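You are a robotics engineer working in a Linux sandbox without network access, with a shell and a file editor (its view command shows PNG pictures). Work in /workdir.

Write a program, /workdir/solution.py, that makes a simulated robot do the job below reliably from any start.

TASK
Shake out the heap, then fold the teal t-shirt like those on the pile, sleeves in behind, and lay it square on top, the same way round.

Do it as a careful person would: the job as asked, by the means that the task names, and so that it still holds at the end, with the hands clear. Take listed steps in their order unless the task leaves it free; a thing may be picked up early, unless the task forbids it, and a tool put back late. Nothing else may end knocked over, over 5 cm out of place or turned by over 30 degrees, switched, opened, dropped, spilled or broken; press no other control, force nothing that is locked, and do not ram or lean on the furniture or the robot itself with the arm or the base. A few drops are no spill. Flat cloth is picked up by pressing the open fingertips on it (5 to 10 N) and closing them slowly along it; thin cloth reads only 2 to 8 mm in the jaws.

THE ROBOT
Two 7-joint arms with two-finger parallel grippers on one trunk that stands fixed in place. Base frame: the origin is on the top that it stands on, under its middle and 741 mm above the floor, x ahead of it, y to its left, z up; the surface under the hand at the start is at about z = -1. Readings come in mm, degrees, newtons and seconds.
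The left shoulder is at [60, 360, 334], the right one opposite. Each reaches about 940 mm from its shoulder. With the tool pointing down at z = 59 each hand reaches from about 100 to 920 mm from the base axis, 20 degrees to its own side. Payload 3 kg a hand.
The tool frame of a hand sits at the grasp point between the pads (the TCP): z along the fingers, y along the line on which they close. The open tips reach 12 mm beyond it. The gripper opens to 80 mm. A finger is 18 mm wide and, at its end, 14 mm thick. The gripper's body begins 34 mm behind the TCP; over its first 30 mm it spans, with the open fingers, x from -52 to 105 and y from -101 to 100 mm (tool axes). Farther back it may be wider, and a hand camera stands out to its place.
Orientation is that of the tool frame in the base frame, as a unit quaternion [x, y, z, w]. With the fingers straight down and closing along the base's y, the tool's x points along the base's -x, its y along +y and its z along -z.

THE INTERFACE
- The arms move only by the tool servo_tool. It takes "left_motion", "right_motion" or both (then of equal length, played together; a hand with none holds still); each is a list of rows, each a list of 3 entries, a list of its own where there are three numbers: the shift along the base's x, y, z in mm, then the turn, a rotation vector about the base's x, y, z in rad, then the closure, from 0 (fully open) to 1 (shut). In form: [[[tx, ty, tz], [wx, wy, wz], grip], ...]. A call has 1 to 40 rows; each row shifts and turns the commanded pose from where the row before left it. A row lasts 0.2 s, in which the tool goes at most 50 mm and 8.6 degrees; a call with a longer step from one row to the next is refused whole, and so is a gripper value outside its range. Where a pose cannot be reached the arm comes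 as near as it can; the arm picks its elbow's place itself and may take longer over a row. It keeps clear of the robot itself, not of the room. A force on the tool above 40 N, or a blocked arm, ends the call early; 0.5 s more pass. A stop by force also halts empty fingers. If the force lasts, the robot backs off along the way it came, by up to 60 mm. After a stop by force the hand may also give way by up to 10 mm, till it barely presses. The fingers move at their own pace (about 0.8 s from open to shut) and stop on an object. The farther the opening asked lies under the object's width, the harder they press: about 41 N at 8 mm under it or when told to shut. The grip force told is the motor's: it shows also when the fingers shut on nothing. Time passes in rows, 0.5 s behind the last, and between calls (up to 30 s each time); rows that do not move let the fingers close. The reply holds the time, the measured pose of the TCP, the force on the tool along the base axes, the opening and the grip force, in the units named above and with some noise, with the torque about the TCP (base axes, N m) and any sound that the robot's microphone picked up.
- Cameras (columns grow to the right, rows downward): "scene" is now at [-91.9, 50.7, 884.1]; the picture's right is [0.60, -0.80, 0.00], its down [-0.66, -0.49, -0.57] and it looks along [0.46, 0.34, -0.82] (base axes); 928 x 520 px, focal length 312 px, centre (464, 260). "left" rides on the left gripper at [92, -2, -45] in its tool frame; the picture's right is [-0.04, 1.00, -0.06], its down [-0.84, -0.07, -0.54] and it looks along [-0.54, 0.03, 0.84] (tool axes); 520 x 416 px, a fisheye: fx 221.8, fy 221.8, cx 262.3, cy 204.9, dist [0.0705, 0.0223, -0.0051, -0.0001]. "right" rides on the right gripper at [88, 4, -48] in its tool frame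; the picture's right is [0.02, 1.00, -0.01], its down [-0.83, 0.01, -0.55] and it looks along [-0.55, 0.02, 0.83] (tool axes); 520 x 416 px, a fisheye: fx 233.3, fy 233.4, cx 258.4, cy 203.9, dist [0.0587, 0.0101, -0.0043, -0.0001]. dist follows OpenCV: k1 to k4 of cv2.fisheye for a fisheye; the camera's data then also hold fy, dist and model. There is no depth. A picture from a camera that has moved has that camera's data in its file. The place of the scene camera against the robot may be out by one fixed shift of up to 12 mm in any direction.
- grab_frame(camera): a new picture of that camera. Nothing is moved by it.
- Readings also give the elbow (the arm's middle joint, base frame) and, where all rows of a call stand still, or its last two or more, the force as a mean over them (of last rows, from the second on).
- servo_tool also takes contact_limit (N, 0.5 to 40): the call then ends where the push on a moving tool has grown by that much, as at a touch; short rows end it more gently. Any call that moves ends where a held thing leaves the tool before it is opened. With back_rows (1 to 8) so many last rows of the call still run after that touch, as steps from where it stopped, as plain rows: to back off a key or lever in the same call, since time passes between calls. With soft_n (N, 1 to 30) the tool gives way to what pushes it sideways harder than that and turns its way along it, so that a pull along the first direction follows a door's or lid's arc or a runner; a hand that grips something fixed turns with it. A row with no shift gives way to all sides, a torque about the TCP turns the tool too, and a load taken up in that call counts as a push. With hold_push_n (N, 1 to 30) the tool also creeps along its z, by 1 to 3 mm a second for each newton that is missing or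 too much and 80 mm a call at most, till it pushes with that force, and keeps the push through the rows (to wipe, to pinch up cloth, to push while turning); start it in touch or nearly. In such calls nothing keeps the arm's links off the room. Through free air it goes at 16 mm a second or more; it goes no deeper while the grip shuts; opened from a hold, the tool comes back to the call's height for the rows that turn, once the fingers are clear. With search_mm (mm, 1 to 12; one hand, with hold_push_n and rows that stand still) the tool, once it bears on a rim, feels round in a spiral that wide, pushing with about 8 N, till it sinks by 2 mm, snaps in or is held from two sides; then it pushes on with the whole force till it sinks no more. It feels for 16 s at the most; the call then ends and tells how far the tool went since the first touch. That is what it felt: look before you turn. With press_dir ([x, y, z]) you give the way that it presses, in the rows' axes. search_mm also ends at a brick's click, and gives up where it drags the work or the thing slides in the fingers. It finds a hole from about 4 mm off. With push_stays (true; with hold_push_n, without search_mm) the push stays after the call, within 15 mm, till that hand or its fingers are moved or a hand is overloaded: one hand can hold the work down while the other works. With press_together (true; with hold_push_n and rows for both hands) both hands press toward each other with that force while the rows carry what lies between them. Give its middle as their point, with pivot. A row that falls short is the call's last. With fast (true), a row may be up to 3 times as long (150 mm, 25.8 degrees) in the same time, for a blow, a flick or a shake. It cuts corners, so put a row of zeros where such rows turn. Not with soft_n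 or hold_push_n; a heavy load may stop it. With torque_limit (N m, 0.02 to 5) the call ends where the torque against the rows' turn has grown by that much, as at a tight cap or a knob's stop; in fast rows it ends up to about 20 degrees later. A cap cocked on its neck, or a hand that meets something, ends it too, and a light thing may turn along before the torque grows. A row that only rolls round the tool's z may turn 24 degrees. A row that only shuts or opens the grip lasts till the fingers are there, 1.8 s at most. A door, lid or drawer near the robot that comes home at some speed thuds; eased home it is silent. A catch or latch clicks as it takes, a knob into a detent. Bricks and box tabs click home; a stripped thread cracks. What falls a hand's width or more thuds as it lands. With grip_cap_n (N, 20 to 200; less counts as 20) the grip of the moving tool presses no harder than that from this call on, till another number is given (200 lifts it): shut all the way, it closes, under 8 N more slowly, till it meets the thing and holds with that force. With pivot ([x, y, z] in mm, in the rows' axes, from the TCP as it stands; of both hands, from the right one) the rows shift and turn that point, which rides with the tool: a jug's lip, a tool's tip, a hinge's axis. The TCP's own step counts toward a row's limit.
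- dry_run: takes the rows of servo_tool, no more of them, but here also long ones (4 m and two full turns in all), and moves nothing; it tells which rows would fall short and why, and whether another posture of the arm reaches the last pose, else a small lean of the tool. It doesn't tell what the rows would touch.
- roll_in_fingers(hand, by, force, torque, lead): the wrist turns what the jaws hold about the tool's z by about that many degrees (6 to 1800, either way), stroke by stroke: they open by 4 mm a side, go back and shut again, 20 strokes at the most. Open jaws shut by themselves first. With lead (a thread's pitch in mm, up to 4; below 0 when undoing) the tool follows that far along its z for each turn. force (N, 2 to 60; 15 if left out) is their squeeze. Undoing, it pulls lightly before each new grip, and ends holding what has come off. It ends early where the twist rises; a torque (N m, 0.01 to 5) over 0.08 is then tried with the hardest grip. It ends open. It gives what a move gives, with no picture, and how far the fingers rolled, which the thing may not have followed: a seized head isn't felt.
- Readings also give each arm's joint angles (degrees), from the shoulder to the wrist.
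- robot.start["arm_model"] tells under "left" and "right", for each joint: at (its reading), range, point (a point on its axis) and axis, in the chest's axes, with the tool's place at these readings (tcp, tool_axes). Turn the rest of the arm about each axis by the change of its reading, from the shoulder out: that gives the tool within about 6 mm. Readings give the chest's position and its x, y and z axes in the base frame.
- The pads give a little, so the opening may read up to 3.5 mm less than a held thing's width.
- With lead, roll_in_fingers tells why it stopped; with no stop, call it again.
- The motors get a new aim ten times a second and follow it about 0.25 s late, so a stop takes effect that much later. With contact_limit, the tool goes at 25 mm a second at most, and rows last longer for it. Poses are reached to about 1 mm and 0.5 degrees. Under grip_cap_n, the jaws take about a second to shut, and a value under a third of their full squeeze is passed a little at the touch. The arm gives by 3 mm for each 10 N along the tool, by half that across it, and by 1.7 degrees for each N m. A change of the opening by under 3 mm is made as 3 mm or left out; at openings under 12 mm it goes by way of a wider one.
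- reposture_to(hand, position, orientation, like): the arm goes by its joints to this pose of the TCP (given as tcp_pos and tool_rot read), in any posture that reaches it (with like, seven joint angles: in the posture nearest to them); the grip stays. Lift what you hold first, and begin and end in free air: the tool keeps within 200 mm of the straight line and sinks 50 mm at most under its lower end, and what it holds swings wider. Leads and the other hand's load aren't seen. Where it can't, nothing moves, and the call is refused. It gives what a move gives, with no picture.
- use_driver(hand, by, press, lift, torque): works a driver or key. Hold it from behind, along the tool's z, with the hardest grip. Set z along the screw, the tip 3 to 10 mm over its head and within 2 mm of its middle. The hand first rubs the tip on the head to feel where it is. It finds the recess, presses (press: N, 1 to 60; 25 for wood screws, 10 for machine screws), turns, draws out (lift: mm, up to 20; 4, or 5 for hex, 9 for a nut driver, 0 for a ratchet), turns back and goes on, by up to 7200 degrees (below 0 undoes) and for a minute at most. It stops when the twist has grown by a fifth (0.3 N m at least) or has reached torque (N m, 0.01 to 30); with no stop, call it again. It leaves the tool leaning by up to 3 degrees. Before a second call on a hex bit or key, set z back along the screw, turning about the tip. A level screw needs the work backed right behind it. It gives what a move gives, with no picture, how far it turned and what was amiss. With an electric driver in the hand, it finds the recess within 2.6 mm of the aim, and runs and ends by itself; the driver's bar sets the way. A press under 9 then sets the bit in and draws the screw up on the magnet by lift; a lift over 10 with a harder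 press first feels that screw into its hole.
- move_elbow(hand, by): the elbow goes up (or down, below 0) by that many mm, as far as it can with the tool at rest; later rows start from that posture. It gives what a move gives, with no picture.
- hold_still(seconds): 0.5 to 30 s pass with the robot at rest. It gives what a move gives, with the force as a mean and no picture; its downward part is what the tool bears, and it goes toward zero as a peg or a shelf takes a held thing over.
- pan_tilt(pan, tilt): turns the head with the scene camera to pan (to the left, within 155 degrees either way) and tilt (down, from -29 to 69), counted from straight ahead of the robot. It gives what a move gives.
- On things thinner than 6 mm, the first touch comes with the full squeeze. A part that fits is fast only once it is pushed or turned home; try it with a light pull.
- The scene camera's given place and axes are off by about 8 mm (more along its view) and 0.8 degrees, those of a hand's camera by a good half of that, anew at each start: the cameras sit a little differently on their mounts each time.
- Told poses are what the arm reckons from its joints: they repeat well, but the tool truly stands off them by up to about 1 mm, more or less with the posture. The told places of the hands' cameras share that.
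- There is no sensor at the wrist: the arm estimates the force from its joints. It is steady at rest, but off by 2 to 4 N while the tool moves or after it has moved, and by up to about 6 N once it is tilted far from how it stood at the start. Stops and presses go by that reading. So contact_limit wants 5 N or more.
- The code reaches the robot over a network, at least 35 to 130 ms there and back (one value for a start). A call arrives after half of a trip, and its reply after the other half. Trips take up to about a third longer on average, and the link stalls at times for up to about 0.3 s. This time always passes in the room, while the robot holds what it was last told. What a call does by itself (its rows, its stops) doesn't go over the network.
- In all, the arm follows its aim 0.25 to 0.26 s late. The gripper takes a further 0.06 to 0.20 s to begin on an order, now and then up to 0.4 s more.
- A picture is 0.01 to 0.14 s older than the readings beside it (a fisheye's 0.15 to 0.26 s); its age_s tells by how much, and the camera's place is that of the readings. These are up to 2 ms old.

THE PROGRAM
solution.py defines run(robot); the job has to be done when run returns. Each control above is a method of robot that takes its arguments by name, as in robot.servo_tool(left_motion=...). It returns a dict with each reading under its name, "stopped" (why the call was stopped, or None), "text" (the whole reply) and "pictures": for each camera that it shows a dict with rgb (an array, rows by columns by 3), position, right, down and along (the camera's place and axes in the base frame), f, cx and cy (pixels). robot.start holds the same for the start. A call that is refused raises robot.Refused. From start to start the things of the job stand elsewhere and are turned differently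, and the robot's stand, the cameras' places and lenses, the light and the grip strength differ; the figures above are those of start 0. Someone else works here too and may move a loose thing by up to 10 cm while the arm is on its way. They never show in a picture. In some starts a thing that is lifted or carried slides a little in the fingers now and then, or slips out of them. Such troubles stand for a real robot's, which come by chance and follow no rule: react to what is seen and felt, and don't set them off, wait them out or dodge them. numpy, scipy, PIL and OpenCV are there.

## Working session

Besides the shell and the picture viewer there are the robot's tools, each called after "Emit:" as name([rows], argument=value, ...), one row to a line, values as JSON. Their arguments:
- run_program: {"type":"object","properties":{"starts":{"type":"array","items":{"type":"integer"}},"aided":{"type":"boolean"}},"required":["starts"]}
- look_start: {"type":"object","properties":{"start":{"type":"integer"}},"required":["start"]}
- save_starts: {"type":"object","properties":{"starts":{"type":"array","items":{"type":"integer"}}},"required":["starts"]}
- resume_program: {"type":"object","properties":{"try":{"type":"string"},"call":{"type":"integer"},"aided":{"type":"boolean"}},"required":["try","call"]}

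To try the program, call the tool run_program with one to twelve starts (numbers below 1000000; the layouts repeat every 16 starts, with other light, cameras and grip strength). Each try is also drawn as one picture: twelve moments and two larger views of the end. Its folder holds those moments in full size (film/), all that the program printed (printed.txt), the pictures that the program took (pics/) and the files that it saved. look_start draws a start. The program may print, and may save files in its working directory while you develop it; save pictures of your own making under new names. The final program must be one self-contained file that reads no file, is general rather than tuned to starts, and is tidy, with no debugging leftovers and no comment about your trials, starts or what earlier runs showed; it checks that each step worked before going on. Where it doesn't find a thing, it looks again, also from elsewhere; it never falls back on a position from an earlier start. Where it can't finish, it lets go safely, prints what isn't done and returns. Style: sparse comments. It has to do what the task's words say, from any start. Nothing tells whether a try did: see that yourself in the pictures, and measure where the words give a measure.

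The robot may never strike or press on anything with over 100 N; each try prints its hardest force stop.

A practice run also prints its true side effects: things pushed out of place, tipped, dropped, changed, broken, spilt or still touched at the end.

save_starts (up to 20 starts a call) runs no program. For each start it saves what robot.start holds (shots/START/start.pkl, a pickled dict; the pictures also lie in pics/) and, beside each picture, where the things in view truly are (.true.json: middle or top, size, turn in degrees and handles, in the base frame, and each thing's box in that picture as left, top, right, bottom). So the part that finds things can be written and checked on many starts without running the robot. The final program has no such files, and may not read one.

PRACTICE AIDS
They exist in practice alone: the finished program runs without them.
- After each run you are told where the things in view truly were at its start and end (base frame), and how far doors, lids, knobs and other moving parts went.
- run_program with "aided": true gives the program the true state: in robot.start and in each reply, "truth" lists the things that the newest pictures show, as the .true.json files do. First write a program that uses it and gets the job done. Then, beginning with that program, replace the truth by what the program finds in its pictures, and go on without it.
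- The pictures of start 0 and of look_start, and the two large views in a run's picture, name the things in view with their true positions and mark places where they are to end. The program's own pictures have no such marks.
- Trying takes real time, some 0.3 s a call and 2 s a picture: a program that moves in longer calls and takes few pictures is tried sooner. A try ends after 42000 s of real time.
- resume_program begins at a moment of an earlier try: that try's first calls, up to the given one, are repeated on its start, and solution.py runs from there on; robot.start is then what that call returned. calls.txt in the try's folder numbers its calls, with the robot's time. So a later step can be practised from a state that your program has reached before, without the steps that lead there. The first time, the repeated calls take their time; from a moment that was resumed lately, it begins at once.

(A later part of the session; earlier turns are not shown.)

```bash
cd /workdir && cat src/c_job.py
```

```text
# ---------------------------------------------------------------- the job

LEDGE = 122.0  # bare table between the mat and the wall
SHIRT_LENGTH = 405.0  # hem to collar
JAWS = 44.0  # opening for a pinch
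LOOKOUT = np.array([350.0, 50.0])  # between the arms


class Job:
    def __init__(self, robot):
        self.robot, self.arms = robot, Arms(robot)
        self.table = 0.0
        self.wall = None
        self.tried = []  # pairs of corners
        self.doubted = []
        self.shaken = None  # the distance of the hands, while the shirt lies as they shook it out
        self.sleeve = 200  # how far the sleeves have to reach from the middle

    # ---- poses and looks

    def pose(self, hand, xy, height, yaw, pitch=0.0, gap=None):
        xy, out = np.asarray(xy, float), bearing(hand, xy)
        extra = least_lean(hand, xy, height) - pitch * np.cos(np.radians(yaw - out))
        return np.r_[xy, self.table + height], tilt(max(extra, 0), out + 180) * tool(yaw, pitch), gap

    def room(self, pose):
        """How far the hand stays from the wall."""
        if self.wall is None:
            return np.inf
        return -self.wall.local((pose[0] + pose[1].apply(HULL))[:, :2])[:, 0].max()

    def off_wall(self, pose, least):
        short = least - self.room(pose)
        if short > 0: note("off_wall", least, short)  # DBG
        return (pose[0] - np.r_[short * self.wall.axes[0], 0], *pose[1:]) if short > 0 else pose

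    def route(self, hand, goal):
        """Poses to a goal in the air, curving round the arm's own base."""
        start = self.arms.shifted(hand)
        a, b = (bearing(hand, p[0]) for p in (start, goal))
        base = np.r_[SHOULDER[hand], 0]
        (p, r), (q, s) = ((spin(-t).apply(e[0] - base), spin(-t) * e[1]) for t, e in ((a, start), (b, goal)))
        mid = -45 if hand == "left" else 45  # middle of the wrist's range
        u, v = (mid + wrap(heading(e.apply([0, 1, 0])) - 90 - mid) for e in (r, s))
        r, s = spin(-u) * r, spin(-v) * s
        way = []
        for k in np.linspace(0, 1, 7)[1:-1]:
            swing = spin(a + k * (b - a))
            lean = Rot.from_rotvec(k * (s * r.inv()).as_rotvec()) * r
            way.append((base + swing.apply(p + k * (q - p)), swing * spin(u + k * (v - u)) * lean, goal[2]))
        return [self.off_wall(pose, min(self.room(start), self.room(goal), 50)) for pose in way] + [goal]

    def travel(self, hand, goal):
        arms = self.arms
        if length(goal[0] - arms.place(hand)) > 5 or (goal[1] * arms.turn(hand).inv()).magnitude() > 0.05:
            arms.straighten(hand, 80)
            arms.go({hand: self.route(hand, goal)})

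    def park(self, hand, aside=0):
        out = 12 + aside if hand == "left" else -15
        self.travel(hand, self.pose(hand, SHOULDER[hand] + 300 * unit(out), 330, out))
        self.arms.straighten(hand)

    def look(self, hand, xy, height, yaw=0.0, pitch=22.0):
        """A picture with that hand's camera over a place."""
        turn = tool(yaw, pitch)
        tcp = np.r_[xy, height] - turn.apply([90, 0, -46])
        self.travel(hand, self.off_wall(self.pose(hand, tcp[:2], tcp[2], yaw, pitch, 80), 25))
        self.arms.straighten(hand)
        return self.arms.picture(hand)

    def overview(self, height=4.0):
        self.park("left")
        return Plan(self.look("right", LOOKOUT, 430), self.table + height, (400, 100), 560)

    def shirt_in(self, plan, near, within):
        for mask in plan.cloths:
            if length(plan.xy[mask].mean(0) - near) < within:
                return mask
        raise Rumpled("the shirt is not where it was")

    def survey(self):
        """Finds the mat, its height and the wall behind it."""
        self.robot.pan_tilt(pan=6, tilt=52)
        self.park("left")
        for aside in (0, 150, 300):
            pic = self.look("right", LOOKOUT - (0, aside), 430)
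            plan = Plan(pic, self.table, (400, 100), 560)
            if find_mat(plan) is not None:
                break
        else:
            raise Setback("the mat was not found")
        clear = ndimage.distance_transform_edt(closed(plan.mat, 20)) * RES
        spot = plan.xy.reshape(-1, 2)[np.argmax(np.minimum(clear, 150) - 0.1 * length(plan.xy - (380, 0)))]
        self.feel_table(spot)
        rim = find_mat(Plan(pic, self.table, (400, 100), 560), 0)
        angle, offset = straight_edge(rim[(rim[:, 0] > 380) & (np.abs(rim[:, 1] - 80) < 330)], 0, 25)
        self.wall = Frame((offset + LEDGE) * unit(angle), angle)
        self.mat = cv2.convexHull(rim.astype(np.float32))
        note("survey", self.table, "wall", angle, offset)  # DBG
        dbg.show("survey", plan, [self.wall.world(-LEDGE, y) for y in range(-300, 400, 50)])  # DBG

    def choose_place(self, plan):
        """A work place between the arms, clear of what else lies on the mat."""
        inside = (plan.xy[..., 0] > 260) & (plan.xy[..., 1] < 0) & (self.wall.local(plan.xy)[..., 0] < -LEDGE - 20)
        free = closed(opened(np.any([plan.mat, plan.teal] + plan.cloths, 0), 10), 20)
        things = plan.xy[opened(inside & ~free, 25)]
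        self.work = Frame((500, np.clip(things[:, 1].max(initial=-400) + 275, 35, 140)), 0.4 * self.wall.angle)
        note("work", self.work.origin)  # DBG

    def feel_table(self, xy):
        yaw = bearing("right", xy)
        self.arms.go({"right": [self.pose("right", xy, h, yaw, gap=JAWS) for h in (150, 31)]})
        if not self.arms.go({"right": [self.pose("right", xy, -14, yaw)]}, step=1.2, contact_limit=7):
            raise Setback("the table was not felt")
        self.table = self.arms.place("right")[2] - 12
        self.arms.go({"right": [self.pose("right", xy, 160, yaw)]})

    def over_pile(self, shift=0.0):
        yaw = bearing("left", self.pile.origin)
        return self.look("left", self.pile.origin + shift * unit(yaw - 90), 330, yaw, 28)

    def pile_level(self):
        """A picture from above the pile and, with a second one, its height over the mat."""
        pics = [self.over_pile(110), self.over_pile()]
        plan = Plan(pics[1], self.table, self.pile.origin, 330)
        mat = plan.xy[ndimage.binary_erosion(closed(plan.mat, 15), iterations=4)]
        if len(mat) > 2000:
            error = level_of(pics, mat, self.table + np.arange(-16, 17)) - self.table
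            pics = [dict(pic, position=np.subtract(pic["position"], (0, 0, error))) for pic in pics]
            note("error", error)  # DBG
        along, across = np.mgrid[-90:40:2, -65:65:2].reshape(2, -1)
        return pics[1], level_of(pics, self.pile.world(along, across), self.table + np.arange(10, 150)) - self.table

    def measure_pile(self):
        for out in (90, 65, 120, 40):
            xy = SHOULDER["left"] + 270 * unit(out)
            found = find_pile(Plan(self.look("left", xy, 400, out, 28), self.table + 25, xy, 400))
            if found:
                self.pile = found[0]
                pic, self.pile_top = self.pile_level()
                if self.locate_pile(pic):
                    return
        raise Setback("the pile was not found")

    def locate_pile(self, pic):
        plan = Plan(pic, self.table + self.pile_top - 12, self.pile.origin, 260)
        found = find_pile(plan)
        if found:
            self.pile, self.long, self.wide = found
            self.side = np.sign(self.pile.local(SHOULDER["left"])[1])
            self.art = self.pile.local(find_print(Plan(pic, self.table + self.pile_top, self.pile.origin, 200))[0])
            note("pile", self.art, self.pile.origin, self.pile.angle, self.long, self.wide, self.pile_top)  # DBG
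        dbg.show("pile", plan)  # DBG
        return found is not None

    def find_shirt(self):
        """The shirt's outline, seen from straight above, and where it is sewn; None if it is not found."""
        def others(plan):
            middles = [plan.xy[mask].mean(0) for mask in plan.cloths]
            return [m for m in middles if length(m - self.pile.origin) > 130 and self.wall.local(m)[0] < 0]

        plan = self.overview()
        self.choose_place(plan)
        middles = others(plan)
        if not middles or length(middles[0] - LOOKOUT) > 110:
            self.park("right")
            for xy in middles[:1] + [SHOULDER["left"] + 330 * unit(a) for a in (0, -50, 45)]:
                for _ in range(3):
                    pic = self.look("left", xy, 330, np.clip(bearing("left", xy), -30, 60), 16)
                    plan = Plan(pic, self.table + 4, xy, 420)
                    middles = others(plan)
                    if not middles or length(middles[0] - xy) < 45:
                        break
                    xy = middles[0]
                if middles:
                    break
            else:
                return None, None
        outline = plan.outline(self.shirt_in(plan, middles[0], 1))
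        dbg.show("shirt", plan, find_hem(outline, plan.sewn(outline)) or [])  # DBG
        return outline, plan.sewn(outline)

    # ---- taking hold

    def grip_pose(self, hand, xy, wanted):
        """The pose nearest to a wanted yaw in which both fingertips just bear on the cloth."""
        out, need = bearing(hand, xy), least_lean(hand, xy, 15)
        options = []
        for yaw in wanted + np.arange(-180, 180, 5):
            off = abs(wrap(yaw - out))
            least = need / max(np.cos(np.radians(off)), 0.05)
            for pitch in (max(least, 0), -22):
                c, s = unit(abs(pitch))
                pose = (np.r_[xy, self.table + 12 * c + 9 * s + 3], tool(yaw, pitch), JAWS)
                if off <= 100 and least <= pitch <= 40 and self.room(pose) > 10 and stretch(hand, pose) < 712:
                    options.append((abs(wrap(yaw - wanted)) + 0.5 * abs(pitch) + 3 * max(pitch - 22, 0), pose))
        if not options:
            raise Setback("the cloth lies where no hand can take it")
        return min(options, key=lambda option: option[0])[1]

    def pinch(self, grips, above=70.0, creep=(0, 0)):
        """grips: hand -> (pose, heading into the cloth or None). The inner finger stays put."""
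        for hand in sorted(grips, reverse=True):
            self.travel(hand, self.hover(hand, grips[hand][0], above))
        for missed in range(3):
            ways = {}
            for hand, ((p, turn, gap), inward) in grips.items():
                axis = np.r_[turn.apply([0, 1, 0])[:2], 0]
                slide = axis * (0 if inward is None else np.round(axis[:2] @ unit(inward))) * (gap / 2 - 2)
                low = p + missed * np.r_[creep, -1.2]
                ways[hand] = [(low + (0, 0, z), turn, gap) for z in (30, 12, 6, 2, 0)]
                ways[hand] += [(low + k * slide + (0, 0, 0.6 * k), turn, gap * (1 - k))
                               for k in (*np.linspace(0, 1, 7)[1:], 1)]
            self.arms.go(ways)
            grips = {h: g for h, g in grips.items() if not self.arms.holds(h)}
            if not grips:
                return
        raise Setback("the fingers closed on nothing")

    def hover(self, hand, pose, above):
        p, turn, gap = pose
        out = bearing(hand, p)
        have = np.degrees(np.arcsin(-turn.apply([0, 0, 1])[:2] @ unit(out)))
        extra = max(least_lean(hand, p[:2], p[2] + above) - have, 0)
        return p + (0, 0, above), tilt(extra, out + 180) * turn, gap

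    def rise(self, *hands, by=100.0):
        self.arms.go({h: [self.hover(h, self.arms.shifted(h), by)] for h in hands})

    def let_go(self):
        """Lets what is held down on the mat, opens the hands and takes them away."""
        arms = self.arms
        held = [h for h in HANDS if arms.holds(h)]
        with suppress(Setback, self.robot.Refused):
            if len(held) == 1 and (arms.place(held[0])[2] > 160 or depth_in(self.mat, [arms.place(held[0])[:2]]) < 0):
                self.open_clear(other(held[0]))
                self.bring(held[0], 480)
            elif held:
                arms.go({h: [self.hover(h, arms.shifted(h), min(60 - arms.place(h)[2], 0))] for h in held})
        for step, hand in product((self.open_clear, self.park), HANDS):
            with suppress(Setback, self.robot.Refused):
                step(hand)

    def open_clear(self, hand):
        self.arms.go({hand: [self.arms.shifted(hand, gap=60)]})
        self.rise(hand, by=max(220 - self.arms.place(hand)[2], 0))

    # ---- spreading out

    def abreast(self, frame, half, *stops, yaw=0.0, gap=None):
        """Ways for both hands side by side; stops are (along, height, pitch)."""
        return {h: [self.pose(h, frame.world(a, s * half), z, frame.angle - s * yaw, pitch, gap)
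                    for a, z, pitch in stops] for h, s in zip(HANDS, (1, -1))}

    def span(self):
        return length((self.arms.place("left") - self.arms.place("right"))[:2]) / 2

    def farthest(self, frame, half, pitch):
        poses = self.abreast(frame, half, (0, 60, pitch))
        return min(self.room(way[0]) for way in poses.values()) - 14

    def nearest(self, frame, half, radius):
        along = np.arange(-350.0, 0)
        reach = [length(frame.world(along, s * half + 0 * along) - SHOULDER[h]) for h, s in zip(HANDS, (1, -1))]
        return along[np.argmax(np.min(reach, 0) > radius)]

    def draw_taut(self, height):
        """Parts the hands until the pull stops them twice at the same width."""
        reached = 0
        for _ in range(5):
            self.arms.go(self.abreast(self.work, 270, (-110, height, 0)), step=5, contact_limit=5)
            before, reached = reached, self.span()
            note("taut", reached)  # DBG
            if abs(reached - before) < 8:
                break
            self.arms.go(self.abreast(self.work, reached - 16, (-110, height, 0)))
        return reached - 5

    def bring(self, hand, height):
        """Carries the held cloth at that height to the work place, draws it out across it and lets go."""
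        self.park(other(hand), 30)
        self.rise(hand, by=height - self.arms.place(hand)[2])
        side, middle = (1, 70) if hand == "left" else (-1, -40)
        stops = [(self.work.world(-130, middle + side * across), min(z, height))
                 for across, z in ((130, height), (130, 380), (-130, 110), (-200, 35))]
        way = [self.pose(hand, xy, z, bearing(hand, xy)) for xy, z in stops]
        self.travel(hand, way[0])
        self.arms.go({hand: way[1:]})
        self.tried, self.shaken = [], None
        self.open_clear(hand)
        self.park(hand)

    def fetch(self, xy):
        """Brings the shirt to the work place by one pinch; over the mat it may slide."""
        arms = self.arms
        hand = "left" if xy[1] > -60 else "right"
        self.park(other(hand))
        p, turn, gap = self.grip_pose(hand, xy, bearing(hand, xy))
        self.travel(hand, self.hover(hand, (p, turn, gap), 150))
        on_mat = depth_in(self.mat, [xy]) > 10
        if not on_mat:
            arms.go({hand: [(p + (0, 0, 70), turn, gap)]})
            arms.go({hand: [(p, turn, gap)]}, step=2, contact_limit=6)
< truncated lines 307-445 >
...)
                face_up, self.collar, sleeve = self.view_shoulders()
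                if dbg.once("flip"): face_up, sleeve = True, 0  # DBG
                if dbg.once("short"): sleeve = 0  # DBG
                if sleeve > self.sleeve:
                    return
                if face_up:  # left and right have to change places
                    self.arms.go({"right": [self.arms.shifted("right", (0, 40, z), 36) for z in (0, 80)]})
                    self.bring("left", 480)
                else:
                    self.sleeve = max(self.sleeve - 8, 172)
                    self.shake_out()
            elif tips := self.pick_corners(outline, sewn):
                self.tried.append([c[0] for c in tips.values()])
                self.take_corners(tips, outline)
                self.shake_out()
            else:
                tip = max(corners(outline), key=lambda c: c[2] - 0.2 * length(c[0] - self.work.world(-130, -100)))
                self.fetch(tip[0] + 24 * unit(tip[1]))
        raise Setback("the shirt did not come to lie flat")

    def lies_ahead(self, hem):
        turned = wrap(heading(hem[1] - hem[0]) - self.work.angle - 90)
        return abs(turned) < 30 and abs(self.work.local(np.mean(hem, 0))[1]) < 90

    # ---- folding

    def fold_hem(self):
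        """Brings the hem of the spread shirt up to the collar."""
        self.spread()
        arms, work, half = self.arms, self.work, self.span()
        fold = work.local(self.shirt.origin)[0]
        end = fold - self.collar + 2 * self.long - SHIRT_LENGTH + 37
        stops = [(min(end + a, fold + 30), z, 0)
                 for a, z in ((165, 170), (130, 155), (95, 135), (60, 105), (30, 70), (0, 28))]
        arms.go(self.abreast(work, half, *stops, yaw=85))
        arms.go({h: [arms.shifted(h, gap=36)] for h in HANDS})
        # The hands close in before they rise, or the hem would stay stretched over the fingers.
        legs = [self.abreast(work, half - inward, (end - a, z, 0), yaw=85)
                for a, inward, z in ((20, 0, 28), (40, 0, 32), (40, 25, 40), (40, 25, 110))]
        arms.go({h: [leg[h][0] for leg in legs] for h in HANDS})
        arms.go({h: [arms.shifted(h, gap=80)] for h in HANDS})

    def folded_outline(self, height):
        plan = self.overview(height)
        dbg.show({8: "halved", 10: "side", 12: "packet"}[height], plan)  # DBG
        return plan.outline(self.shirt_in(plan, self.shirt.world(100, 0), 200))

    def fold_first_side(self):
        """Measures the halved shirt and folds in the side that the pile has toward the arm."""
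        outline, angle = self.folded_outline(8), self.shirt.angle
        back = outline[(outline - outline.mean(0)) @ unit(angle) < 0]
        facing, offset = straight_edge(back, angle + 180, 20)
        frame = Frame(offset * unit(facing), facing - 180)
        along, across = frame.local(outline).T
        band = across[(along > 12) & (along < 35)]
        frame = Frame(frame.world(0, (band.min() + band.max()) / 2), frame.angle)
        neck, _ = find_neck(frame.local(outline))
        if abs(neck[0] - self.long) > 32 or np.ptp(band) < 290:
            note("halved", neck, np.ptp(band))  # DBG
            raise Rumpled("the shirt did not lie flat")
        self.shirt = Frame(frame.world(0, 0.67 * neck[1]), frame.angle)
        local = self.shirt.local(outline)
        cuff = local[np.argmax(local @ (0.3, self.side))]
        note("halved", frame.origin, frame.angle, "neck", neck, self.long, "body", np.ptp(band), cuff)  # DBG
        self.waist = neck[0] / 2
        arms, side, inward = self.arms, self.side, self.shirt.angle - 90 * self.side
        hand = "left" if unit(inward)[1] < 0 else "right"
        along, reach = cuff[0] - 23, abs(cuff[1])
        crease = self.wide / 2 - dbg.var("near", 14) + 0.25 * max(225 - reach, 0)
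        self.lay_over(hand, wrap(self.shirt.angle, 180), (along, side * (reach - 28)),
                      (along - 5, side * (2 * crease + 38 - reach)), 32)
        if arms.gap(hand) < 2.4:  # one layer of a sleeve has slack in it
            along, out = self.seen_beside(hand, -50, 20)
            slack = out[(along > 15) & (along < 70)].max(initial=0) - crease - 12
            note("jaws", crease + slack + 12)  # DBG
            arms.go({hand: [arms.shifted(hand, np.r_[np.clip(2 * slack, 8, 64) * unit(inward), 0])]}, step=15)
        arms.go({hand: [arms.shifted(hand, gap=32)]})
        sweep = np.r_[35 * unit(inward), 0]
        arms.go({hand: [arms.shifted(hand, by) for by in (sweep / 2, sweep, sweep + (0, 0, 90))]})
        arms.go({hand: [arms.shifted(hand, gap=80)]})

    def lay_over(self, hand, yaw, start, end, height):
        """Pinches a cuff and carries it over the shirt in an arc."""
        frame, side = self.shirt, np.sign(start[1])
        self.park(other(hand))
        p, turn, gap = self.grip_pose(hand, frame.world(*start), wrap(yaw, 180) + 15 * side)
        turn = turn * spin(yaw - wrap(yaw, 180))
        self.pinch({hand: ((p, turn, gap), frame.angle - 90 * side)}, above=100)
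        start = frame.local(self.arms.place(hand)[:2])
        self.arms.go({hand: [self.pose(hand, frame.world(*(start + k * (end - start))),
                                       16 + k * (height - 16) + 85 * np.sin(np.pi * k), yaw + side * (15 - 27 * k))
                             for k in np.linspace(0.1, 1, 10)]})

    def seen_beside(self, hand, along, height):
        """The shirt's points, along it and out to its first side, as the free hand sees them."""
        frame, free = self.shirt, other(hand)
        xy = frame.world(along, frame.local(self.arms.place(hand)[:2])[1]) + (0, 230 if free == "left" else -230)
        plan = Plan(self.look(free, xy, 400), self.table + height, frame.world(self.waist, 0), 300)
        dbg.show("packet", plan)  # DBG
        self.park(free)
        parts = blobs(opened(plan.teal, 10), 1500)
        if not parts:
            raise Rumpled("the shirt was not seen")
        return (frame.local(plan.xy[np.any(parts, 0)]) * (1, self.side)).T

    def fold_second_side(self):
        """Lays the second cuff by the first fold and, pinning it with one finger, takes both."""
        arms, frame, side = self.arms, self.shirt, self.side
        self.park("right")
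        if not self.locate_pile(self.pile_level()[0]):
            self.measure_pile()
        along, across = frame.local(self.folded_outline(10)).T
        out = side * across
        crease = np.median(out[(out > 0) & (along > 60) & (along < 160)])
        line = np.clip(along[np.argmax(0.3 * along - out)] - 12, self.waist - 5, self.waist + 14)
        reach = -np.mean(out[(out < 0) & (np.abs(along - line) < 6)])
        note("crease", crease, np.array([line, reach]))  # DBG
        if not (50 < crease < 115 and 165 < reach < 295):
            raise Rumpled("the first side did not fold over")
        pin = side * (crease - dbg.var("pin", 77))
        self.lay_over("left", frame.angle, (line, -side * (reach - dbg.var("bite", 8))), (self.waist, pin), 60)

        def pinning(height, lean, gap):
            turn = tilt(lean, frame.angle - 90 * side) * tool(frame.angle)
            tip = np.r_[frame.world(self.waist, pin), self.table + height]
            return tip - turn.apply([0, -side * gap / 2, 12]), turn, gap

        arms.go({"left": [pinning(h, -18, 0) for h in (36, 24, 18, 15)]})
        arms.go({"left": [pinning(15, -18, gap) for gap in np.linspace(12, 80, 9)]
                 + [pinning(13, lean, 80) for lean in (-12, -6, 0, 4, 7)]})
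        p, turn, _ = pinning(13, 7, 80)
        arms.go({"left": [(p + (0, 0, 3 * k), turn, 80 * (1 - k)) for k in (*np.linspace(0, 1, 10), 1)]})
        dbg.FRAME[:] = frame.world(self.waist, 0), frame.angle  # DBG
        _, out = self.seen_beside("left", self.waist, 12)
        note("packet", 2 * self.waist, crease - out.min())  # DBG
        if not 50 < -out.min(initial=0) < 135:
            raise Rumpled("the second side did not fold over")

    # ---- stacking

    def on_pile(self, along, out, height, lean, gap=None):
        """A pose over the pile; out counts away from the arm, which the fingers lean toward."""
        xy = self.pile.world(along, -self.side * out)
        turn = tilt(lean, self.pile.angle + 90 * self.side) * tool(self.pile.angle)
        return np.r_[xy, self.table + self.pile_top + height], turn, gap

    def stack(self):
        """Raises the folded shirt by the held edge and turns it over onto the pile."""
        arms = self.arms
        if not arms.holds("left"):
            raise Rumpled("the folded shirt is not in the fingers")
        dbg.FRAME[:] = self.pile.origin, self.pile.angle  # DBG
        inward = self.shirt.angle - 90 * self.side
        p, turn, _ = arms.shifted("left")
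        arms.go({"left": [(p + np.r_[by * unit(inward), up], tilt(-lean, inward) * turn, None)
                          for by, up, lean in ((2, 28, 4), (14, 63, 12), (36, 98, 19), (58, 123, 22), (90, 335, 22))]})
        self.lay_on_pile()

    def lay_on_pile(self):
        """Sets the hanging edge on the pile's near side and tips the held edge over to the far side."""
        def way(*stops):
            return {"left": [self.on_pile(dbg.var("skew", 0.07) * out - 2, out, z, lean) for out, z, lean in stops]}

        arms = self.arms
        self.travel("left", self.hover("left", self.on_pile(0, 110, 320, 0), 0))
        arms.go({"left": [self.hover("left", self.on_pile(0, 90, 260, 0), 0)]})
        arms.go(way((4, 230, 35), (-26, 210, 45), (-56, 190, 55), (-81, 170, 60)))
        arms.state = self.robot.hold_still(seconds=0.8)
        arms.go(way((-81, 142, 60), (-81, 125, 60), (-68, 117, 60), (-46, 112, 60), (-21, 102, 58),
                    (6, 85, 52), (23, 66, 45)))
        arms.go({"left": [arms.shifted("left", gap=40)]})
        dbg.truth(arms.state)  # DBG
        arms.go(way((135, 150, 45)), step=149, fast=True)  # a slow finger would drag the edge along

    def inspect(self):
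        """How the top shirt's print lies off the pile's, how much of it shows, and the overhang."""
        pic, top = self.pile_level()
        plan = Plan(pic, self.table + self.pile_top + 5, self.pile.origin, 260)
        dbg.pile("top", self, plan)  # DBG
        local = self.pile.local(plan.outline(self.shirt_in(plan, self.pile.origin, 130)))
        overhang = np.max(np.abs(local) - (self.long / 2, self.wide / 2))
        if top < self.pile_top + 8:
            if overhang < 35:
                raise Rumpled("the shirt is not on the pile")
            top = self.pile_top + 15
        middle, shown = find_print(Plan(pic, self.table + top, self.pile.origin, 200))
        along, across = self.pile.local(middle) - self.art
        note("print", along, -self.side * across, "shown", float(100 * shown), "over", overhang, "top", top - self.pile_top)  # DBG
        return along, -self.side * across, shown, overhang

    def lean_at(self, out):
        return max(12, least_lean("left", self.pile.world(0, -self.side * out), 70) - 3)

    def pinch_top(self, out, least=0.0):
        """Pinches the shirt on top of the pile; gives the lean of the fingers."""
        lean = max(self.lean_at(out), least)
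        self.travel("left", self.hover("left", self.on_pile(-8, out, 25, lean, JAWS), 70))
        for z in (24, 19, 15):
            stops = [(z + up, JAWS) for up in (25, 12, 0)]
            stops += [(z + k, JAWS * (1 - k)) for k in (0.2, 0.4, 0.6, 0.8, 1, 1)]
            self.arms.go({"left": [self.on_pile(-8, out, height, lean, gap) for height, gap in stops]})
            if self.arms.gap("left") > 4:  # more than the uppermost layer
                break
        if not self.arms.holds("left"):
            raise Setback("the fingers closed on nothing")
        return lean

    def draw_top(self, start, by):
        """Pinches the top shirt and draws it that far away from the arm."""
        arms, way = self.arms, np.sign(by)
        lean = self.pinch_top(start, self.lean_at(start + by))

        def at(out, z):
            return self.on_pile(-8, start + out, z, lean)

        arms.go({"left": [at(k * by, z) for k, z in ((0.1, 39), (0.35, 47), (0.65, 45), (0.9, 37), (1, 31))]})
        arms.go({"left": [arms.shifted("left", gap=40)]})
        arms.go({"left": [self.hover("left", at(by + way * d, z), 0) for d, z in ((20, 33), (40, 37), (40, 90))]})

    def pat(self):
        """Pats the top shirt flat with the open fingers."""
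        yaw, top = self.pile.angle - 90 * self.side, self.table + self.pile_top
        way = []
        for out in (55, 0, -50):
            for along in (-40, 0, 40):
                xy = self.pile.world(along, -self.side * out)
                lean = max(least_lean("left", xy, self.pile_top + 60), 0) + 3
                if lean < 48:
                    way += [(np.r_[xy, top + z], tool(yaw, lean), 80) for z in (60, 33, 23, 14, 14, 60)]
        self.travel("left", self.hover("left", way[0], 50))
        self.arms.go({"left": way})
        self.rise("left")

    def square_up(self):
        for limit in (11, 17, 24):
            out = self.inspect()[1] + 3
            if abs(out) < limit:
                return
            if out < 0:
                gain = np.interp(self.lean_at(24), (12, 20), (0.6, 0.76))  # the top rolls on beyond the pull
                self.draw_top(24, gain * min(-out, 72))
            else:
                self.draw_top(out - 20, -0.8 * out)

    def smooth(self):
        try:
            self.pat()
        except Setback:
            self.let_go()
        along, out, shown, overhang = self.inspect()
        if dbg.once("again"): raise Rumpled("forced")  # DBG
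        if max(abs(along), abs(out)) > 30 or overhang > 35 or shown < 0.7:
            if dbg.var("redo", 0) == 0: return note("BAD")  # DBG
            raise Rumpled("the shirt does not lie square on the pile")


def run(robot):
    job = Job(robot)
    steps = [(job.survey, "finding the mat"), (job.measure_pile, "finding the pile"),
             (job.fold_hem, "shaking out and halving the shirt"), (job.fold_first_side, "folding the first side"),
             (job.fold_second_side, "folding the second side"), (job.stack, "laying it on the pile"),
             (job.square_up, "squaring it"), (job.smooth, "smoothing it")]
    at, failed = 0, []
    while at < len(steps) and len(failed) < dbg.var("setbacks", 8):
        try:
            steps[at][0]()
            at += 1
            if dbg.var("stop", 9) == at: return  # DBG
        except (Setback, robot.Refused) as trouble:
            note("SETBACK", trouble, __import__("traceback").format_exc())  # DBG
            print(f"Setback in {steps[at][1]}: {trouble}")
            job.let_go()
            failed.append(at)
            if isinstance(trouble, Rumpled) or failed[-3:] == [at] * 3:
                at = min(at, 2)
    if at < len(steps):
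        print("Not done:", ", ".join(name for _, name in steps[at:]))
    else:
        print("The shirt lies folded on the pile.")
```

```bash
cd /workdir && sed -n 300,450p src/c_job.py
```

```text
        self.park(other(hand))
        p, turn, gap = self.grip_pose(hand, xy, bearing(hand, xy))
        self.travel(hand, self.hover(hand, (p, turn, gap), 150))
        on_mat = depth_in(self.mat, [xy]) > 10
        if not on_mat:
            arms.go({hand: [(p + (0, 0, 70), turn, gap)]})
            arms.go({hand: [(p, turn, gap)]}, step=2, contact_limit=6)
            p = arms.place(hand)
        self.pinch({hand: ((p, turn, gap), None)}, above=30)
        self.bring(hand, 60 if on_mat and xy[1] > self.work.origin[1] + 150 else 480)

    def pick_corners(self, outline, sewn):
        """Two sharp corners far apart on the mat, and not a pair that was of no use."""
        tips = [c for c in corners(outline) if self.shaken or depth_in(self.mat, [c[0] + 24 * unit(c[1])]) > -10]
        pairs = []
        for a, b in permutations(tips, 2):
            pair, apart = (a[0], b[0]), a[0] - b[0]
            reach = [length(p - SHOULDER[h]) for h, p in zip(HANDS, pair)]
            if length(apart) > 200 and apart[1] > 0 and 140 < min(reach) <= max(reach) < 850:
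                if count_in(self.tried, pair) < 3:
                    extra = self.promise(outline, sewn, pair) if self.shaken else 0
                    pairs.append((length(apart) + 2 * (a[2] + b[2]) + extra, a, b))
        return dict(zip(HANDS, max(pairs, key=lambda pair: pair[0])[1:])) if pairs else None

    def promise(self, outline, sewn, pair):
        """Favours the two cuffs or the hem: what hung lowest, with no armpit between and little cloth beyond."""
        across = Frame(pair[0], heading(pair[1] - pair[0])).local(outline)[:, 1]
        beyond = min(across.max(), -across.min())
        armpit = -depth_in(outline, np.linspace(*pair, 12)).min()
        near, far = np.sort(self.work.local(np.array(pair))[:, 0])
        score = -3 * max(beyond - 90, 0) - 6 * max(armpit, 0)
        if self.shaken < 330:  # it hung by its hem
            return score + far / 2 + 2 * min(near - far + 120, 0)
        seam = np.sum(sewn[np.abs(across) < 25]) if beyond < 35 and armpit < 18 else 0
        return score + 2 * far + 4 * np.clip(seam - 100, 0, 100)

    def check_corner(self, hand, outline, corner):
        """Looks from close by whether the cloth still lies as it was seen."""
        if any(length(corner - p) < 15 for p in self.doubted):
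            return
        plan = Plan(self.arms.picture(hand), self.table + 4, corner, 42)
        depth, seen = depth_in(outline, plan.xy[::3, ::3].reshape(-1, 2)), (plan.teal | plan.pink)[::3, ::3].ravel()
        note("check", 100 * np.mean(seen[depth > 8]), 100 * np.mean(seen[depth < -14]))  # DBG
        if np.mean(seen[depth > 8]) < 0.4 or np.mean(seen[depth < -14]) > 0.4:
            self.doubted.append(corner)
            raise Setback("the shirt has moved")

    def take_corners(self, tips, outline):
        spots = {h: c[0] + 24 * unit(c[1]) for h, c in tips.items()}
        apart = spots["left"] - spots["right"]
        across = heading(apart)
        note("corners", spots["left"], spots["right"])  # DBG
        grips = {h: self.grip_pose(h, spots[h], across - turn) for h, turn in zip(HANDS, (135, 45))}
        away = SHOULDER["left"] + 310 * unit(max(bearing("left", spots["left"]), 12))
        self.travel("left", self.pose("left", away, 320, bearing("left", away)))
        self.travel("right", self.hover("right", grips["right"], 150))
        self.check_corner("right", outline, tips["right"][0])
        self.pinch({"right": (grips["right"], tips["right"][1])}, above=150)
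        if length(apart) < 300:  # the right hand makes room
            reach = spots["right"] - SHOULDER["right"]
            back = np.clip(240 - length(apart), 0, 25) * unit(across) + reach * max(1 - 790 / length(reach), 0)
            self.arms.go({"right": [self.pose("right", spots["right"] - back, 60, across, -25)]}, step=20)
        self.pinch({"left": (grips["left"], None)}, above=150, creep=-20 * unit(across))

    def shake_out(self):
        """Shakes the shirt by the held corners and draws it out on the mat."""
        arms = self.arms
        self.rise(*HANDS, by=170)
        arms.go(self.abreast(self.work, max(self.span(), 140), (-110, 430, 0)))
        for hand in HANDS:
            arms.straighten(hand)
        half = self.draw_taut(430)
        beats = [(-110, 430 + z, 0) for z in (0, 70, 70, 0, 0, 70, 70, 0, 0)]
        arms.go(self.abreast(self.work, half - 2, *beats), step=140, fast=True)
        far = Frame(self.work.origin, self.wall.angle)
        start = min(self.farthest(far, half, -10), 100)
        end = max(self.nearest(self.work, half, 185), -290)
        there = self.abreast(far, half, (start - 30, 400, -10), (start, 330, -10), (start, 310, -10))
        back = self.abreast(self.work, half, (start - 200, 110, 0), (end + 40, 80, 0), (end, 30, 0))
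        arms.go({h: there[h] + back[h] for h in HANDS}, step=40)
        self.tried, self.shaken = [], 2 * half
        arms.go({h: [arms.shifted(h, gap=46)] for h in HANDS})
        self.rise(*HANDS)

    def draw(self, half, stops, aside=0.0):
        """Moves the held hem through stops (along, height), the fingers leaning out near the wall."""
        frame = Frame(self.work.world(0, aside), self.work.angle)
        stops = [(a, z, -20 * np.clip((a + 60) / 80, 0, 1)) for a, z in stops]
        self.arms.go(self.abreast(frame, half, *stops), step=35)

    def lay_out(self, hem, outline):
        """Draws the shirt flat by its hem, the shoulders staying on the mat, and holds the hem up."""
        work, (right, left) = self.work, hem
        across = heading(left - right)
        body = Frame((left + right) / 2, across + 90)
        insets = [15 * body.axes[0] - 22 * s * unit(across) for s in (1, -1)]
        self.park("left")
        self.pinch({h: (self.grip_pose(h, c + inset, across - turn), heading(inset))
                    for h, c, inset, turn in zip(HANDS, (left, right), insets, (180, 0))})
        (here, aside), half = work.local(body.origin), max(self.span(), 134)
        near, far = self.nearest(work, half, 195), self.farthest(work, half, -20)
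        depth = min(body.local(outline)[np.abs(body.local(outline)[:, 1]) < 80, 0].max() - 35, 280)
        start = max(here + 8 - 0.85 * depth, near) - 20
        last = np.clip(start + 330, near, far)
        short = max(310 - abs(last - start), 0)
        fold = max(last - 135 + short / 2, -50)
        self.draw(half, [(here - 22, 40)], aside)
        self.draw(half - 3, [(0.7 * (here - 22) + 0.3 * start, 28 + 0.3 * depth)], 0.7 * aside)
        for hand in HANDS:  # or an elbow would swing round behind its shoulder
            self.arms.straighten(hand)
        self.draw(half, [(start, depth), (start + 5, 300)])
        self.draw(half, [(start + 80, 290), (last - 45, 85 + short), (last, 24 + 1.2 * short)])
        self.draw(half, [(np.clip(fold + 95, near, far), 190)])
        self.arms.go(self.abreast(work, half, (fold + 30, 205, 0), yaw=85), step=35)
        self.shirt, self.shaken = Frame(work.world(fold, 0), work.angle + 180), None

    def view_shoulders(self):
        """Whether the print is up, how far off the collar lies if it is flat, and the shorter sleeve's reach."""
        frame, face_up, necks, sleeves = self.shirt, False, [], []
        for hand, side in zip(HANDS, (-1, 1)):
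            plan = Plan(self.arms.picture(hand), self.table + 4, frame.world(150, 0), 330)
            dbg.show("collar", plan)  # DBG
            if not plan.cloths:
                raise Setback("the shirt was not seen")
            local = frame.local(plan.outline(plan.cloths[0]))
            along, across = frame.local(plan.xy[plan.pink]).T
            face_up |= np.sum((along > 0) & (np.abs(across) < 80)) * RES ** 2 > 1000
            neck, flat = find_neck(local)
            necks += [neck] if flat else []
            sleeves.append(np.max(side * local[local[:, 0] > 40, 1], initial=0))
        note("collar", face_up, necks, np.array(sleeves))  # DBG
        if face_up or not necks:
            return face_up, None, 0
        along, across = np.mean(necks, 0)
        return False, along, min(sleeves + across * np.array([1, -1]))

    def spread(self):
        """Shakes the shirt out until it lies flat and face down, its hem in the hands."""
        for _ in range(10):
            outline, sewn = self.find_shirt()
            if outline is None:
                self.pinch_top(np.clip(self.inspect()[1] + 25, -20, 60))
                self.bring("left", 480)
            elif (hem := find_hem(outline, sewn)) and self.lies_ahead(hem) and count_in(self.tried, hem) < 2:
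                self.tried.append(hem)
                self.lay_out(hem, outline)
                face_up, self.collar, sleeve = self.view_shoulders()
                if dbg.once("flip"): face_up, sleeve = True, 0  # DBG
                if dbg.once("short"): sleeve = 0  # DBG
                if sleeve > self.sleeve:
                    return
```

```bash
cd /workdir && ls; ls runs 2>/dev/null | tail -30; cat dev/st.py | head -60
```

```text
__pycache__
dev
pics
runs
shots
solution.py
src
src_061
src_065
src_066
src_077
src_079
src_083
src_093
src_096
start0
093_start197
093_start198
094_start199
094_start200
094_start201
094_start202
094_start203
094_start204
094_start205
094_start206
094_start207
094_start208
094_start209
094_start210
095_start199
095_start206
095_start208
095_start209
096_start1000
096_start1001
096_start1002
096_start1003
096_start1004
096_start1005
096_start1006
096_start1007
096_start1008
096_start1009
096_start1010
096_start1011
# st.py RUNS : final statistics from truth
import sys,glob,re,numpy as np
rows=[]
for d in sorted([x for r in sys.argv[1].split(',') for x in glob.glob(f'/workdir/runs/{r}*')],key=lambda d:int(re.search(r'start(\d+)',d)[1])):
    L=open(d+'/log.txt').read().splitlines()
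    P=[l for l in L if l.startswith('print')]
    if not P: continue
    t=[l for l in L if l.startswith('   truth')][-1]
    c=np.array(re.findall(r'\((-?\d+),(-?\d+),(-?\d+)\)',t),float)
    k=c[:4]; o=k[k[:,1]>0]; i=k[k[:,1]<0]; f=k[k[:,0]<0]; n=k[k[:,0]>0]
    if not (len(o) and len(i) and len(f)): continue
    pt=float([l for l in L if l.startswith('pile ')][-1].split()[-1]); tab=float([l for l in L if l.startswith('survey')][-1].split()[1])
    c1=float([l for l in L if l.startswith('crease')][-1].split()[1]); pk=float([l for l in L if l.startswith('packet')][-1].split()[-1])
    mid=(o[:,1].mean()+i[:,1].mean())/2
    rows.append([int(d.split('start')[1]),c1,pk,float(P[0].split()[2]),o[:,1].mean()-i[:,1].mean(),np.ptp(k[:,1]),o[:,1].max(),i[:,1].min(),f[:,0].min(),c[8,0],c[8,1],c[8,1]-mid,np.degrees(np.arctan2(n[:,1].mean()-f[:,1].mean(),200)),float(t.split('top')[1].split()[0])-pt-tab,float(P[-1].split()[4])])
print('start    c1    pk first  wmean  wmax outer inner  fold neckx necky  nrel  turn thick shown')
R=np.array(rows)
for r in (list(R) if len(sys.argv)>2 else [])+[R.mean(0),R.std(0),R.min(0),R.max(0)]: print(' '.join('%5.0f'%x for x in r))
```

```bash
cd /workdir && ls runs/096_start1001; cat runs/096_start1001/printed.txt; sed -n 1,90p runs/096_start1001/calls.txt | cut -c1-260
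```

```text
calls.txt
film
film.png
pics
printed.txt
solution.py
Setback in shaking out and halving the shirt: the cloth slipped out of the fingers
Setback in shaking out and halving the shirt: the cloth slipped out of the fingers
Setback in shaking out and halving the shirt: the cloth slipped out of the fingers
The shirt lies folded on the pile.
1 1.4 s pan_tilt
2 3.2 s servo_tool
3 5.0 s servo_tool
4 6.1 s hold_still
5 6.2 s grab_frame
6 9.1 s servo_tool
7 13.5 s servo_tool
8 14.9 s servo_tool
9 18.9 s servo_tool
10 21.3 s reposture_to
11 22.4 s hold_still
12 22.5 s grab_frame
13 24.4 s servo_tool
14 25.6 s hold_still
15 25.7 s grab_frame
16 27.5 s servo_tool
17 28.6 s hold_still
18 28.7 s grab_frame
19 32.2 s servo_tool
20 33.7 s reposture_to
21 36.8 s servo_tool
22 37.9 s hold_still
23 38.0 s grab_frame
24 42.0 s servo_tool
25 44.8 s servo_tool
26 45.9 s hold_still
27 46.0 s grab_frame
28 48.7 s servo_tool
29 52.8 s servo_tool
30 53.9 s hold_still
31 54.0 s grab_frame
32 58.7 s servo_tool
33 60.7 s servo_tool
34 62.5 s servo_tool
35 72.4 s servo_tool
36 73.8 s servo_tool
37 77.2 s servo_tool
38 79.8 s reposture_to
39 83.8 s servo_tool
40 85.0 s servo_tool
41 85.8 s servo_tool
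42 88.8 s servo_tool
43 89.8 s servo_tool
44 91.6 s servo_tool
45 95.3 s servo_tool
46 96.7 s servo_tool
47 98.3 s servo_tool
48 103.1 s servo_tool
49 104.5 s reposture_to
50 105.3 s servo_tool
51 106.1 s servo_tool
52 106.9 s servo_tool
53 107.8 s servo_tool
54 109.6 s servo_tool
55 113.2 s servo_tool
56 114.3 s reposture_to
57 115.4 s hold_still
58 115.5 s grab_frame
59 117.6 s servo_tool
60 120.7 s servo_tool
61 121.8 s hold_still
62 121.9 s grab_frame
63 125.4 s servo_tool
64 128.5 s servo_tool
65 133.9 s servo_tool
66 135.6 s servo_tool
67 138.0 s servo_tool
68 139.5 s reposture_to
69 142.0 s servo_tool
70 142.8 s servo_tool
71 144.5 s servo_tool
72 146.9 s servo_tool
73 152.0 s servo_tool
74 153.7 s servo_tool
75 154.9 s servo_tool
76 158.0 s servo_tool
77 161.1 s servo_tool
78 162.2 s hold_still
79 162.3 s grab_frame
80 165.6 s servo_tool
81 170.0 s servo_tool
82 173.0 s servo_tool
83 176.0 s servo_tool
84 177.2 s servo_tool
85 179.1 s reposture_to
86 180.8 s reposture_to
87 183.0 s servo_tool
88 186.8 s servo_tool
89 188.4 s servo_tool
90 191.3 s servo_tool
```

```bash
cd /workdir && cat dev/dbg.py; grep -h -B1 -A0 "^taut" runs/093_start18[78]/log.txt | cut -c1-300 | head -60
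```

```text
import os, re, sys, time, json, pickle
import numpy as np, cv2
T0 = time.time(); N = [0]; FRAME = [np.zeros(2), 0.0]; LAST = [None]
START = int((re.search(r"start(\d+)", os.getcwd()) or [0, 0])[1])
def log(*a): open("log.txt", "a").write(" ".join(map(str, a)) + "\n")
def var(name, default):
    v = json.load(open("/workdir/dev/vars.json")).get(name)
    if v is None: return default
    v = v.get(str(START), default) if isinstance(v, dict) else v[START % len(v)]
    log("VAR", name, v); return v
def fmt(t):
    c, a = FRAME[0], np.radians(FRAME[1])
    M = np.array([[np.cos(a), np.sin(a)], [-np.sin(a), np.cos(a)]])
    f = lambda p: "(%d,%d,%d)" % (*(M @ (np.array(p[:2]) - c)), p[2])
    s = "corners " + "".join(map(f, t["corners"])) + " top %d" % t["top_z"]
    return s + (" own " + "".join(map(f, t["own_corners"])) + " neck " + f(t["neck"]) + " open %.2f" % t["lies_open"] if "neck" in t else "")
def truth(rep):
    for t in rep.get("truth") or []:
        if t["name"] == "teal t-shirt": log("   truth", fmt(t)); LAST[0] = t
        elif "folded" in t["name"]: log("   piletruth", fmt(t))
def moved(arms, ways, stopped):
    s = arms.state; f = sys._getframe(2)
    log("  .%s<%s t=%.0f/%d" % (f.f_code.co_name, f.f_back.f_code.co_name, s["t"], time.time() - T0),
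        *["%s%s g%.1f f%s q%s" % (h[0], np.round(s[h + "_tcp_pos"]).astype(int).tolist(), s[h + "_finger_gap"], np.round(s[h + "_contact_force"]).astype(int).tolist(), np.round(s[h + "_joint angles"]).astype(int).tolist()) for h in ways], "STOP " + stopped[:90] if stopped else "")
def show(tag, pl, marks=()):
    im = pl.rgb[::-1, ::-1].copy()
    P = lambda p: tuple(int(v) for v in ((pl.xy[-1, -1] - np.array(p[:2])) / 1.5 + .5)[::-1])
    for c in pl.cloths:
        for p in pl.outline(c)[::6]: cv2.circle(im, P(p), 0, (255, 255, 0), -1)
    for m in marks: cv2.circle(im, P(m), 3, (255, 0, 0), 1)
    if tag in ("shirt", "halved", "packet", "side") and pl.cloths:
        c = P(min((pl.xy[m].mean(0) for m in pl.cloths), key=lambda m: np.linalg.norm(m - (400, 100)))); im = cv2.getRectSubPix(im, (400, 400) if tag != "packet" else (220, 220), c)
    N[0] += 1; cv2.imwrite("dbg_%02d_%s.png" % (N[0], tag), im[..., ::-1])
def pile(tag, job, pl):
    g = np.arange(150, -150, -.75); T, S = np.meshgrid(g, g, indexing="ij")
    ij = ((job.pile.world(T, S) - pl.xy[0, 0]) / 1.5).astype(np.float32)
    im = cv2.remap(pl.rgb, ij[..., 1], ij[..., 0], cv2.INTER_CUBIC)
    q = lambda s, t: (int((150 - s) / .75), int((150 - t) / .75))
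    cv2.rectangle(im, q(job.wide / 2, job.long / 2), q(-job.wide / 2, -job.long / 2), (255, 255, 0), 1)
    N[0] += 1; cv2.imwrite("dbg_%02d_%s.png" % (N[0], tag), im[..., ::-1])
def keep(tag, *a):
    N[0] += 1; pickle.dump(a, open("keep_%02d_%s.pkl" % (N[0], tag), "wb"))
COUNT = {}; VARS = json.load(open("/workdir/dev/vars.json")); _moved = moved
def once(name):
    if START in VARS.get(name, []) and name not in COUNT:
        COUNT[name] = 1; return True
def inject(arms):
    if time.time() - T0 > json.load(open("/workdir/dev/vars.json")).get("limit", 99999): raise RuntimeError("debug time limit")
    f = sys._getframe(2); key = f.f_code.co_name + "<" + f.f_back.f_code.co_name
    COUNT[key] = COUNT.get(key, 0) + 1
    s = VARS.get("slip", {}).get(str(START))
    if s and s[0] == key and s[1] == COUNT[key]:
        z = [0, 0, 0]; log("INJECT", s)
        arms.state = arms.robot.servo_tool(**{s[2] + "_motion": [[z, z, 0.0]] * 6 + [[z, z, 1.0]] * 2})
  .draw_taut<hang t=88/725 l[372, 322, 421] g4.2 f[0, -3, 0] q[-2, -46, 7, 146, 5, 80, 7] r[410, -71, 421] g3.1 f[-1, 4, 1] q[23, -20, 15, 126, 5, 73, 29] STOP stopped in row 14 (left hand): the force on the tool changed by as much as was asked; the 
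taut 197.4
--
  .draw_taut<hang t=90/783 l[371, 320, 422] g4.2 f[0, 0, 0] q[-2, -46, 7, 145, 5, 81, 8] r[410, -70, 422] g3.1 f[0, 1, 0] q[23, -20, 15, 126, 5, 74, 30] STOP stopped in row 5 (left hand): the force on the tool changed by as much as was asked; the c
taut 196.1
```

```bash
cd /workdir && grep -l "slipped out" runs/*/log.txt runs/*/printed.txt | sed 's#/[a-z]*.txt##' | sort -u | tr '\n' ' '; echo; for d in $(grep -l "slipped out" runs/*/log.txt); do grep -q INJECT $d && continue; echo == $d; grep -B3 "SETBACK the cloth slipped" $d | cut -c1-250; done | head -120
```

```text
runs/059_start27 runs/080_start138 runs/080_start146 runs/088_start187 runs/093_start188 runs/093_start189 runs/093_start190 runs/093_start191 runs/093_start192 runs/093_start193 runs/093_start194 runs/093_start196 runs/093_start197 runs/094_start199 runs/094_start203 runs/094_start205 runs/094_start206 runs/094_start207 runs/094_start210 runs/096_start1001 
== runs/059_start27/log.txt
  .pinch<shake_out t=172/1447 l[422, 169, 6] g1.6 f[0, 0, 0] q[24, 24, 2, 150, -7, 5, -31] 
  .rise<hang t=174/1479 l[421, 168, 176] g1.6 f[0, -1, -2] q[20, -8, 8, 154, 2, 34, -38] r[291, -206, 223] g6.8 f[0, 0, 0] q[-113, 43, 135, 165, -17, 61, -23] 
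  .hang<shake_out t=178/1525 l[372, 287, 422] g1.3 f[2, -1, -2] q[4, -44, 7, 145, 5, 80, 13] r[409, -108, 421] g7.0 f[0, 1, 0] q[-100, 30, 143, 129, -18, 77, 46] 
SETBACK the cloth slipped out of the fingers Traceback (most recent call last):
== runs/088_start187/log.txt
taut 199.0
  .draw_taut<hang t=88/659 l[373, 308, 421] g5.9 f[0, 0, -1] q[-2, -45, 8, 145, 6, 80, 9] r[409, -57, 422] g2.8 f[0, 0, 1] q[22, -18, 16, 124, 6, 74, 31] 
  .draw_taut<hang t=89/691 l[371, 328, 421] g0.0 f[0, 1, -1] q[-3, -46, 6, 146, 5, 80, 6] r[410, -76, 422] g2.8 f[-1, 0, 1] q[22, -20, 15, 126, 6, 74, 29] STOP stopped in row 6 (right hand): the force on the tool changed by as much as was asked; the 
SETBACK the cloth slipped out of the fingers Traceback (most recent call last):
--
  .hang<shake_out t=129/1270 l[376, 264, 422] g0.7 f[2, -1, -2] q[3, -43, 11, 143, 7, 79, 15] r[404, -15, 422] g4.9 f[-1, 5, 1] q[-82, 20, 134, 120, -15, 75, 52] 
straighten right [-81.9, 20.3, 133.5, 119.6, -15.1, 75.2, 51.7] [-81.9, 20.3, 133.5, 119.6, -15.1, 75.2, 51.7]
  .draw_taut<hang t=130/1295 l[376, 274, 421] g0.3 f[4, -4, -2] q[3, -43, 10, 144, 7, 79, 14] r[404, -25, 422] g4.9 f[-1, 4, 3] q[-82, 22, 134, 121, -17, 75, 52] STOP stopped in row 4 (left hand): the force on the tool changed by as much as was asked
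SETBACK the cloth slipped out of the fingers Traceback (most recent call last):
```

```bash
cd /workdir && ls runs | sed 's/_start.*//' | uniq -c | tail -22 | tr '\n' ';'; echo; python3 dev/st.py 084,085,086,087,088,089 all
```

```text
      1 075;      4 076;     12 077;      9 078;      1 079;     12 080;      1 081;     12 082;     12 083;      1 084;      1 085;      1 086;      1 087;     12 088;      1 089;      1 090;      1 091;      1 092;     12 093;     12 094;      4 095;     12 096;Traceback (most recent call last):
  File "/workdir/dev/st.py", line 12, in <module>
    pt=float([l for l in L if l.startswith('pile ')][-1].split()[-1]); tab=float([l for l in L if l.startswith('survey')][-1].split()[1])
             ~~~~~~~~~~~~~~~~~~~~~~~~~~~~~~~~~~~~~~~^^^^
IndexError: list index out of range
```

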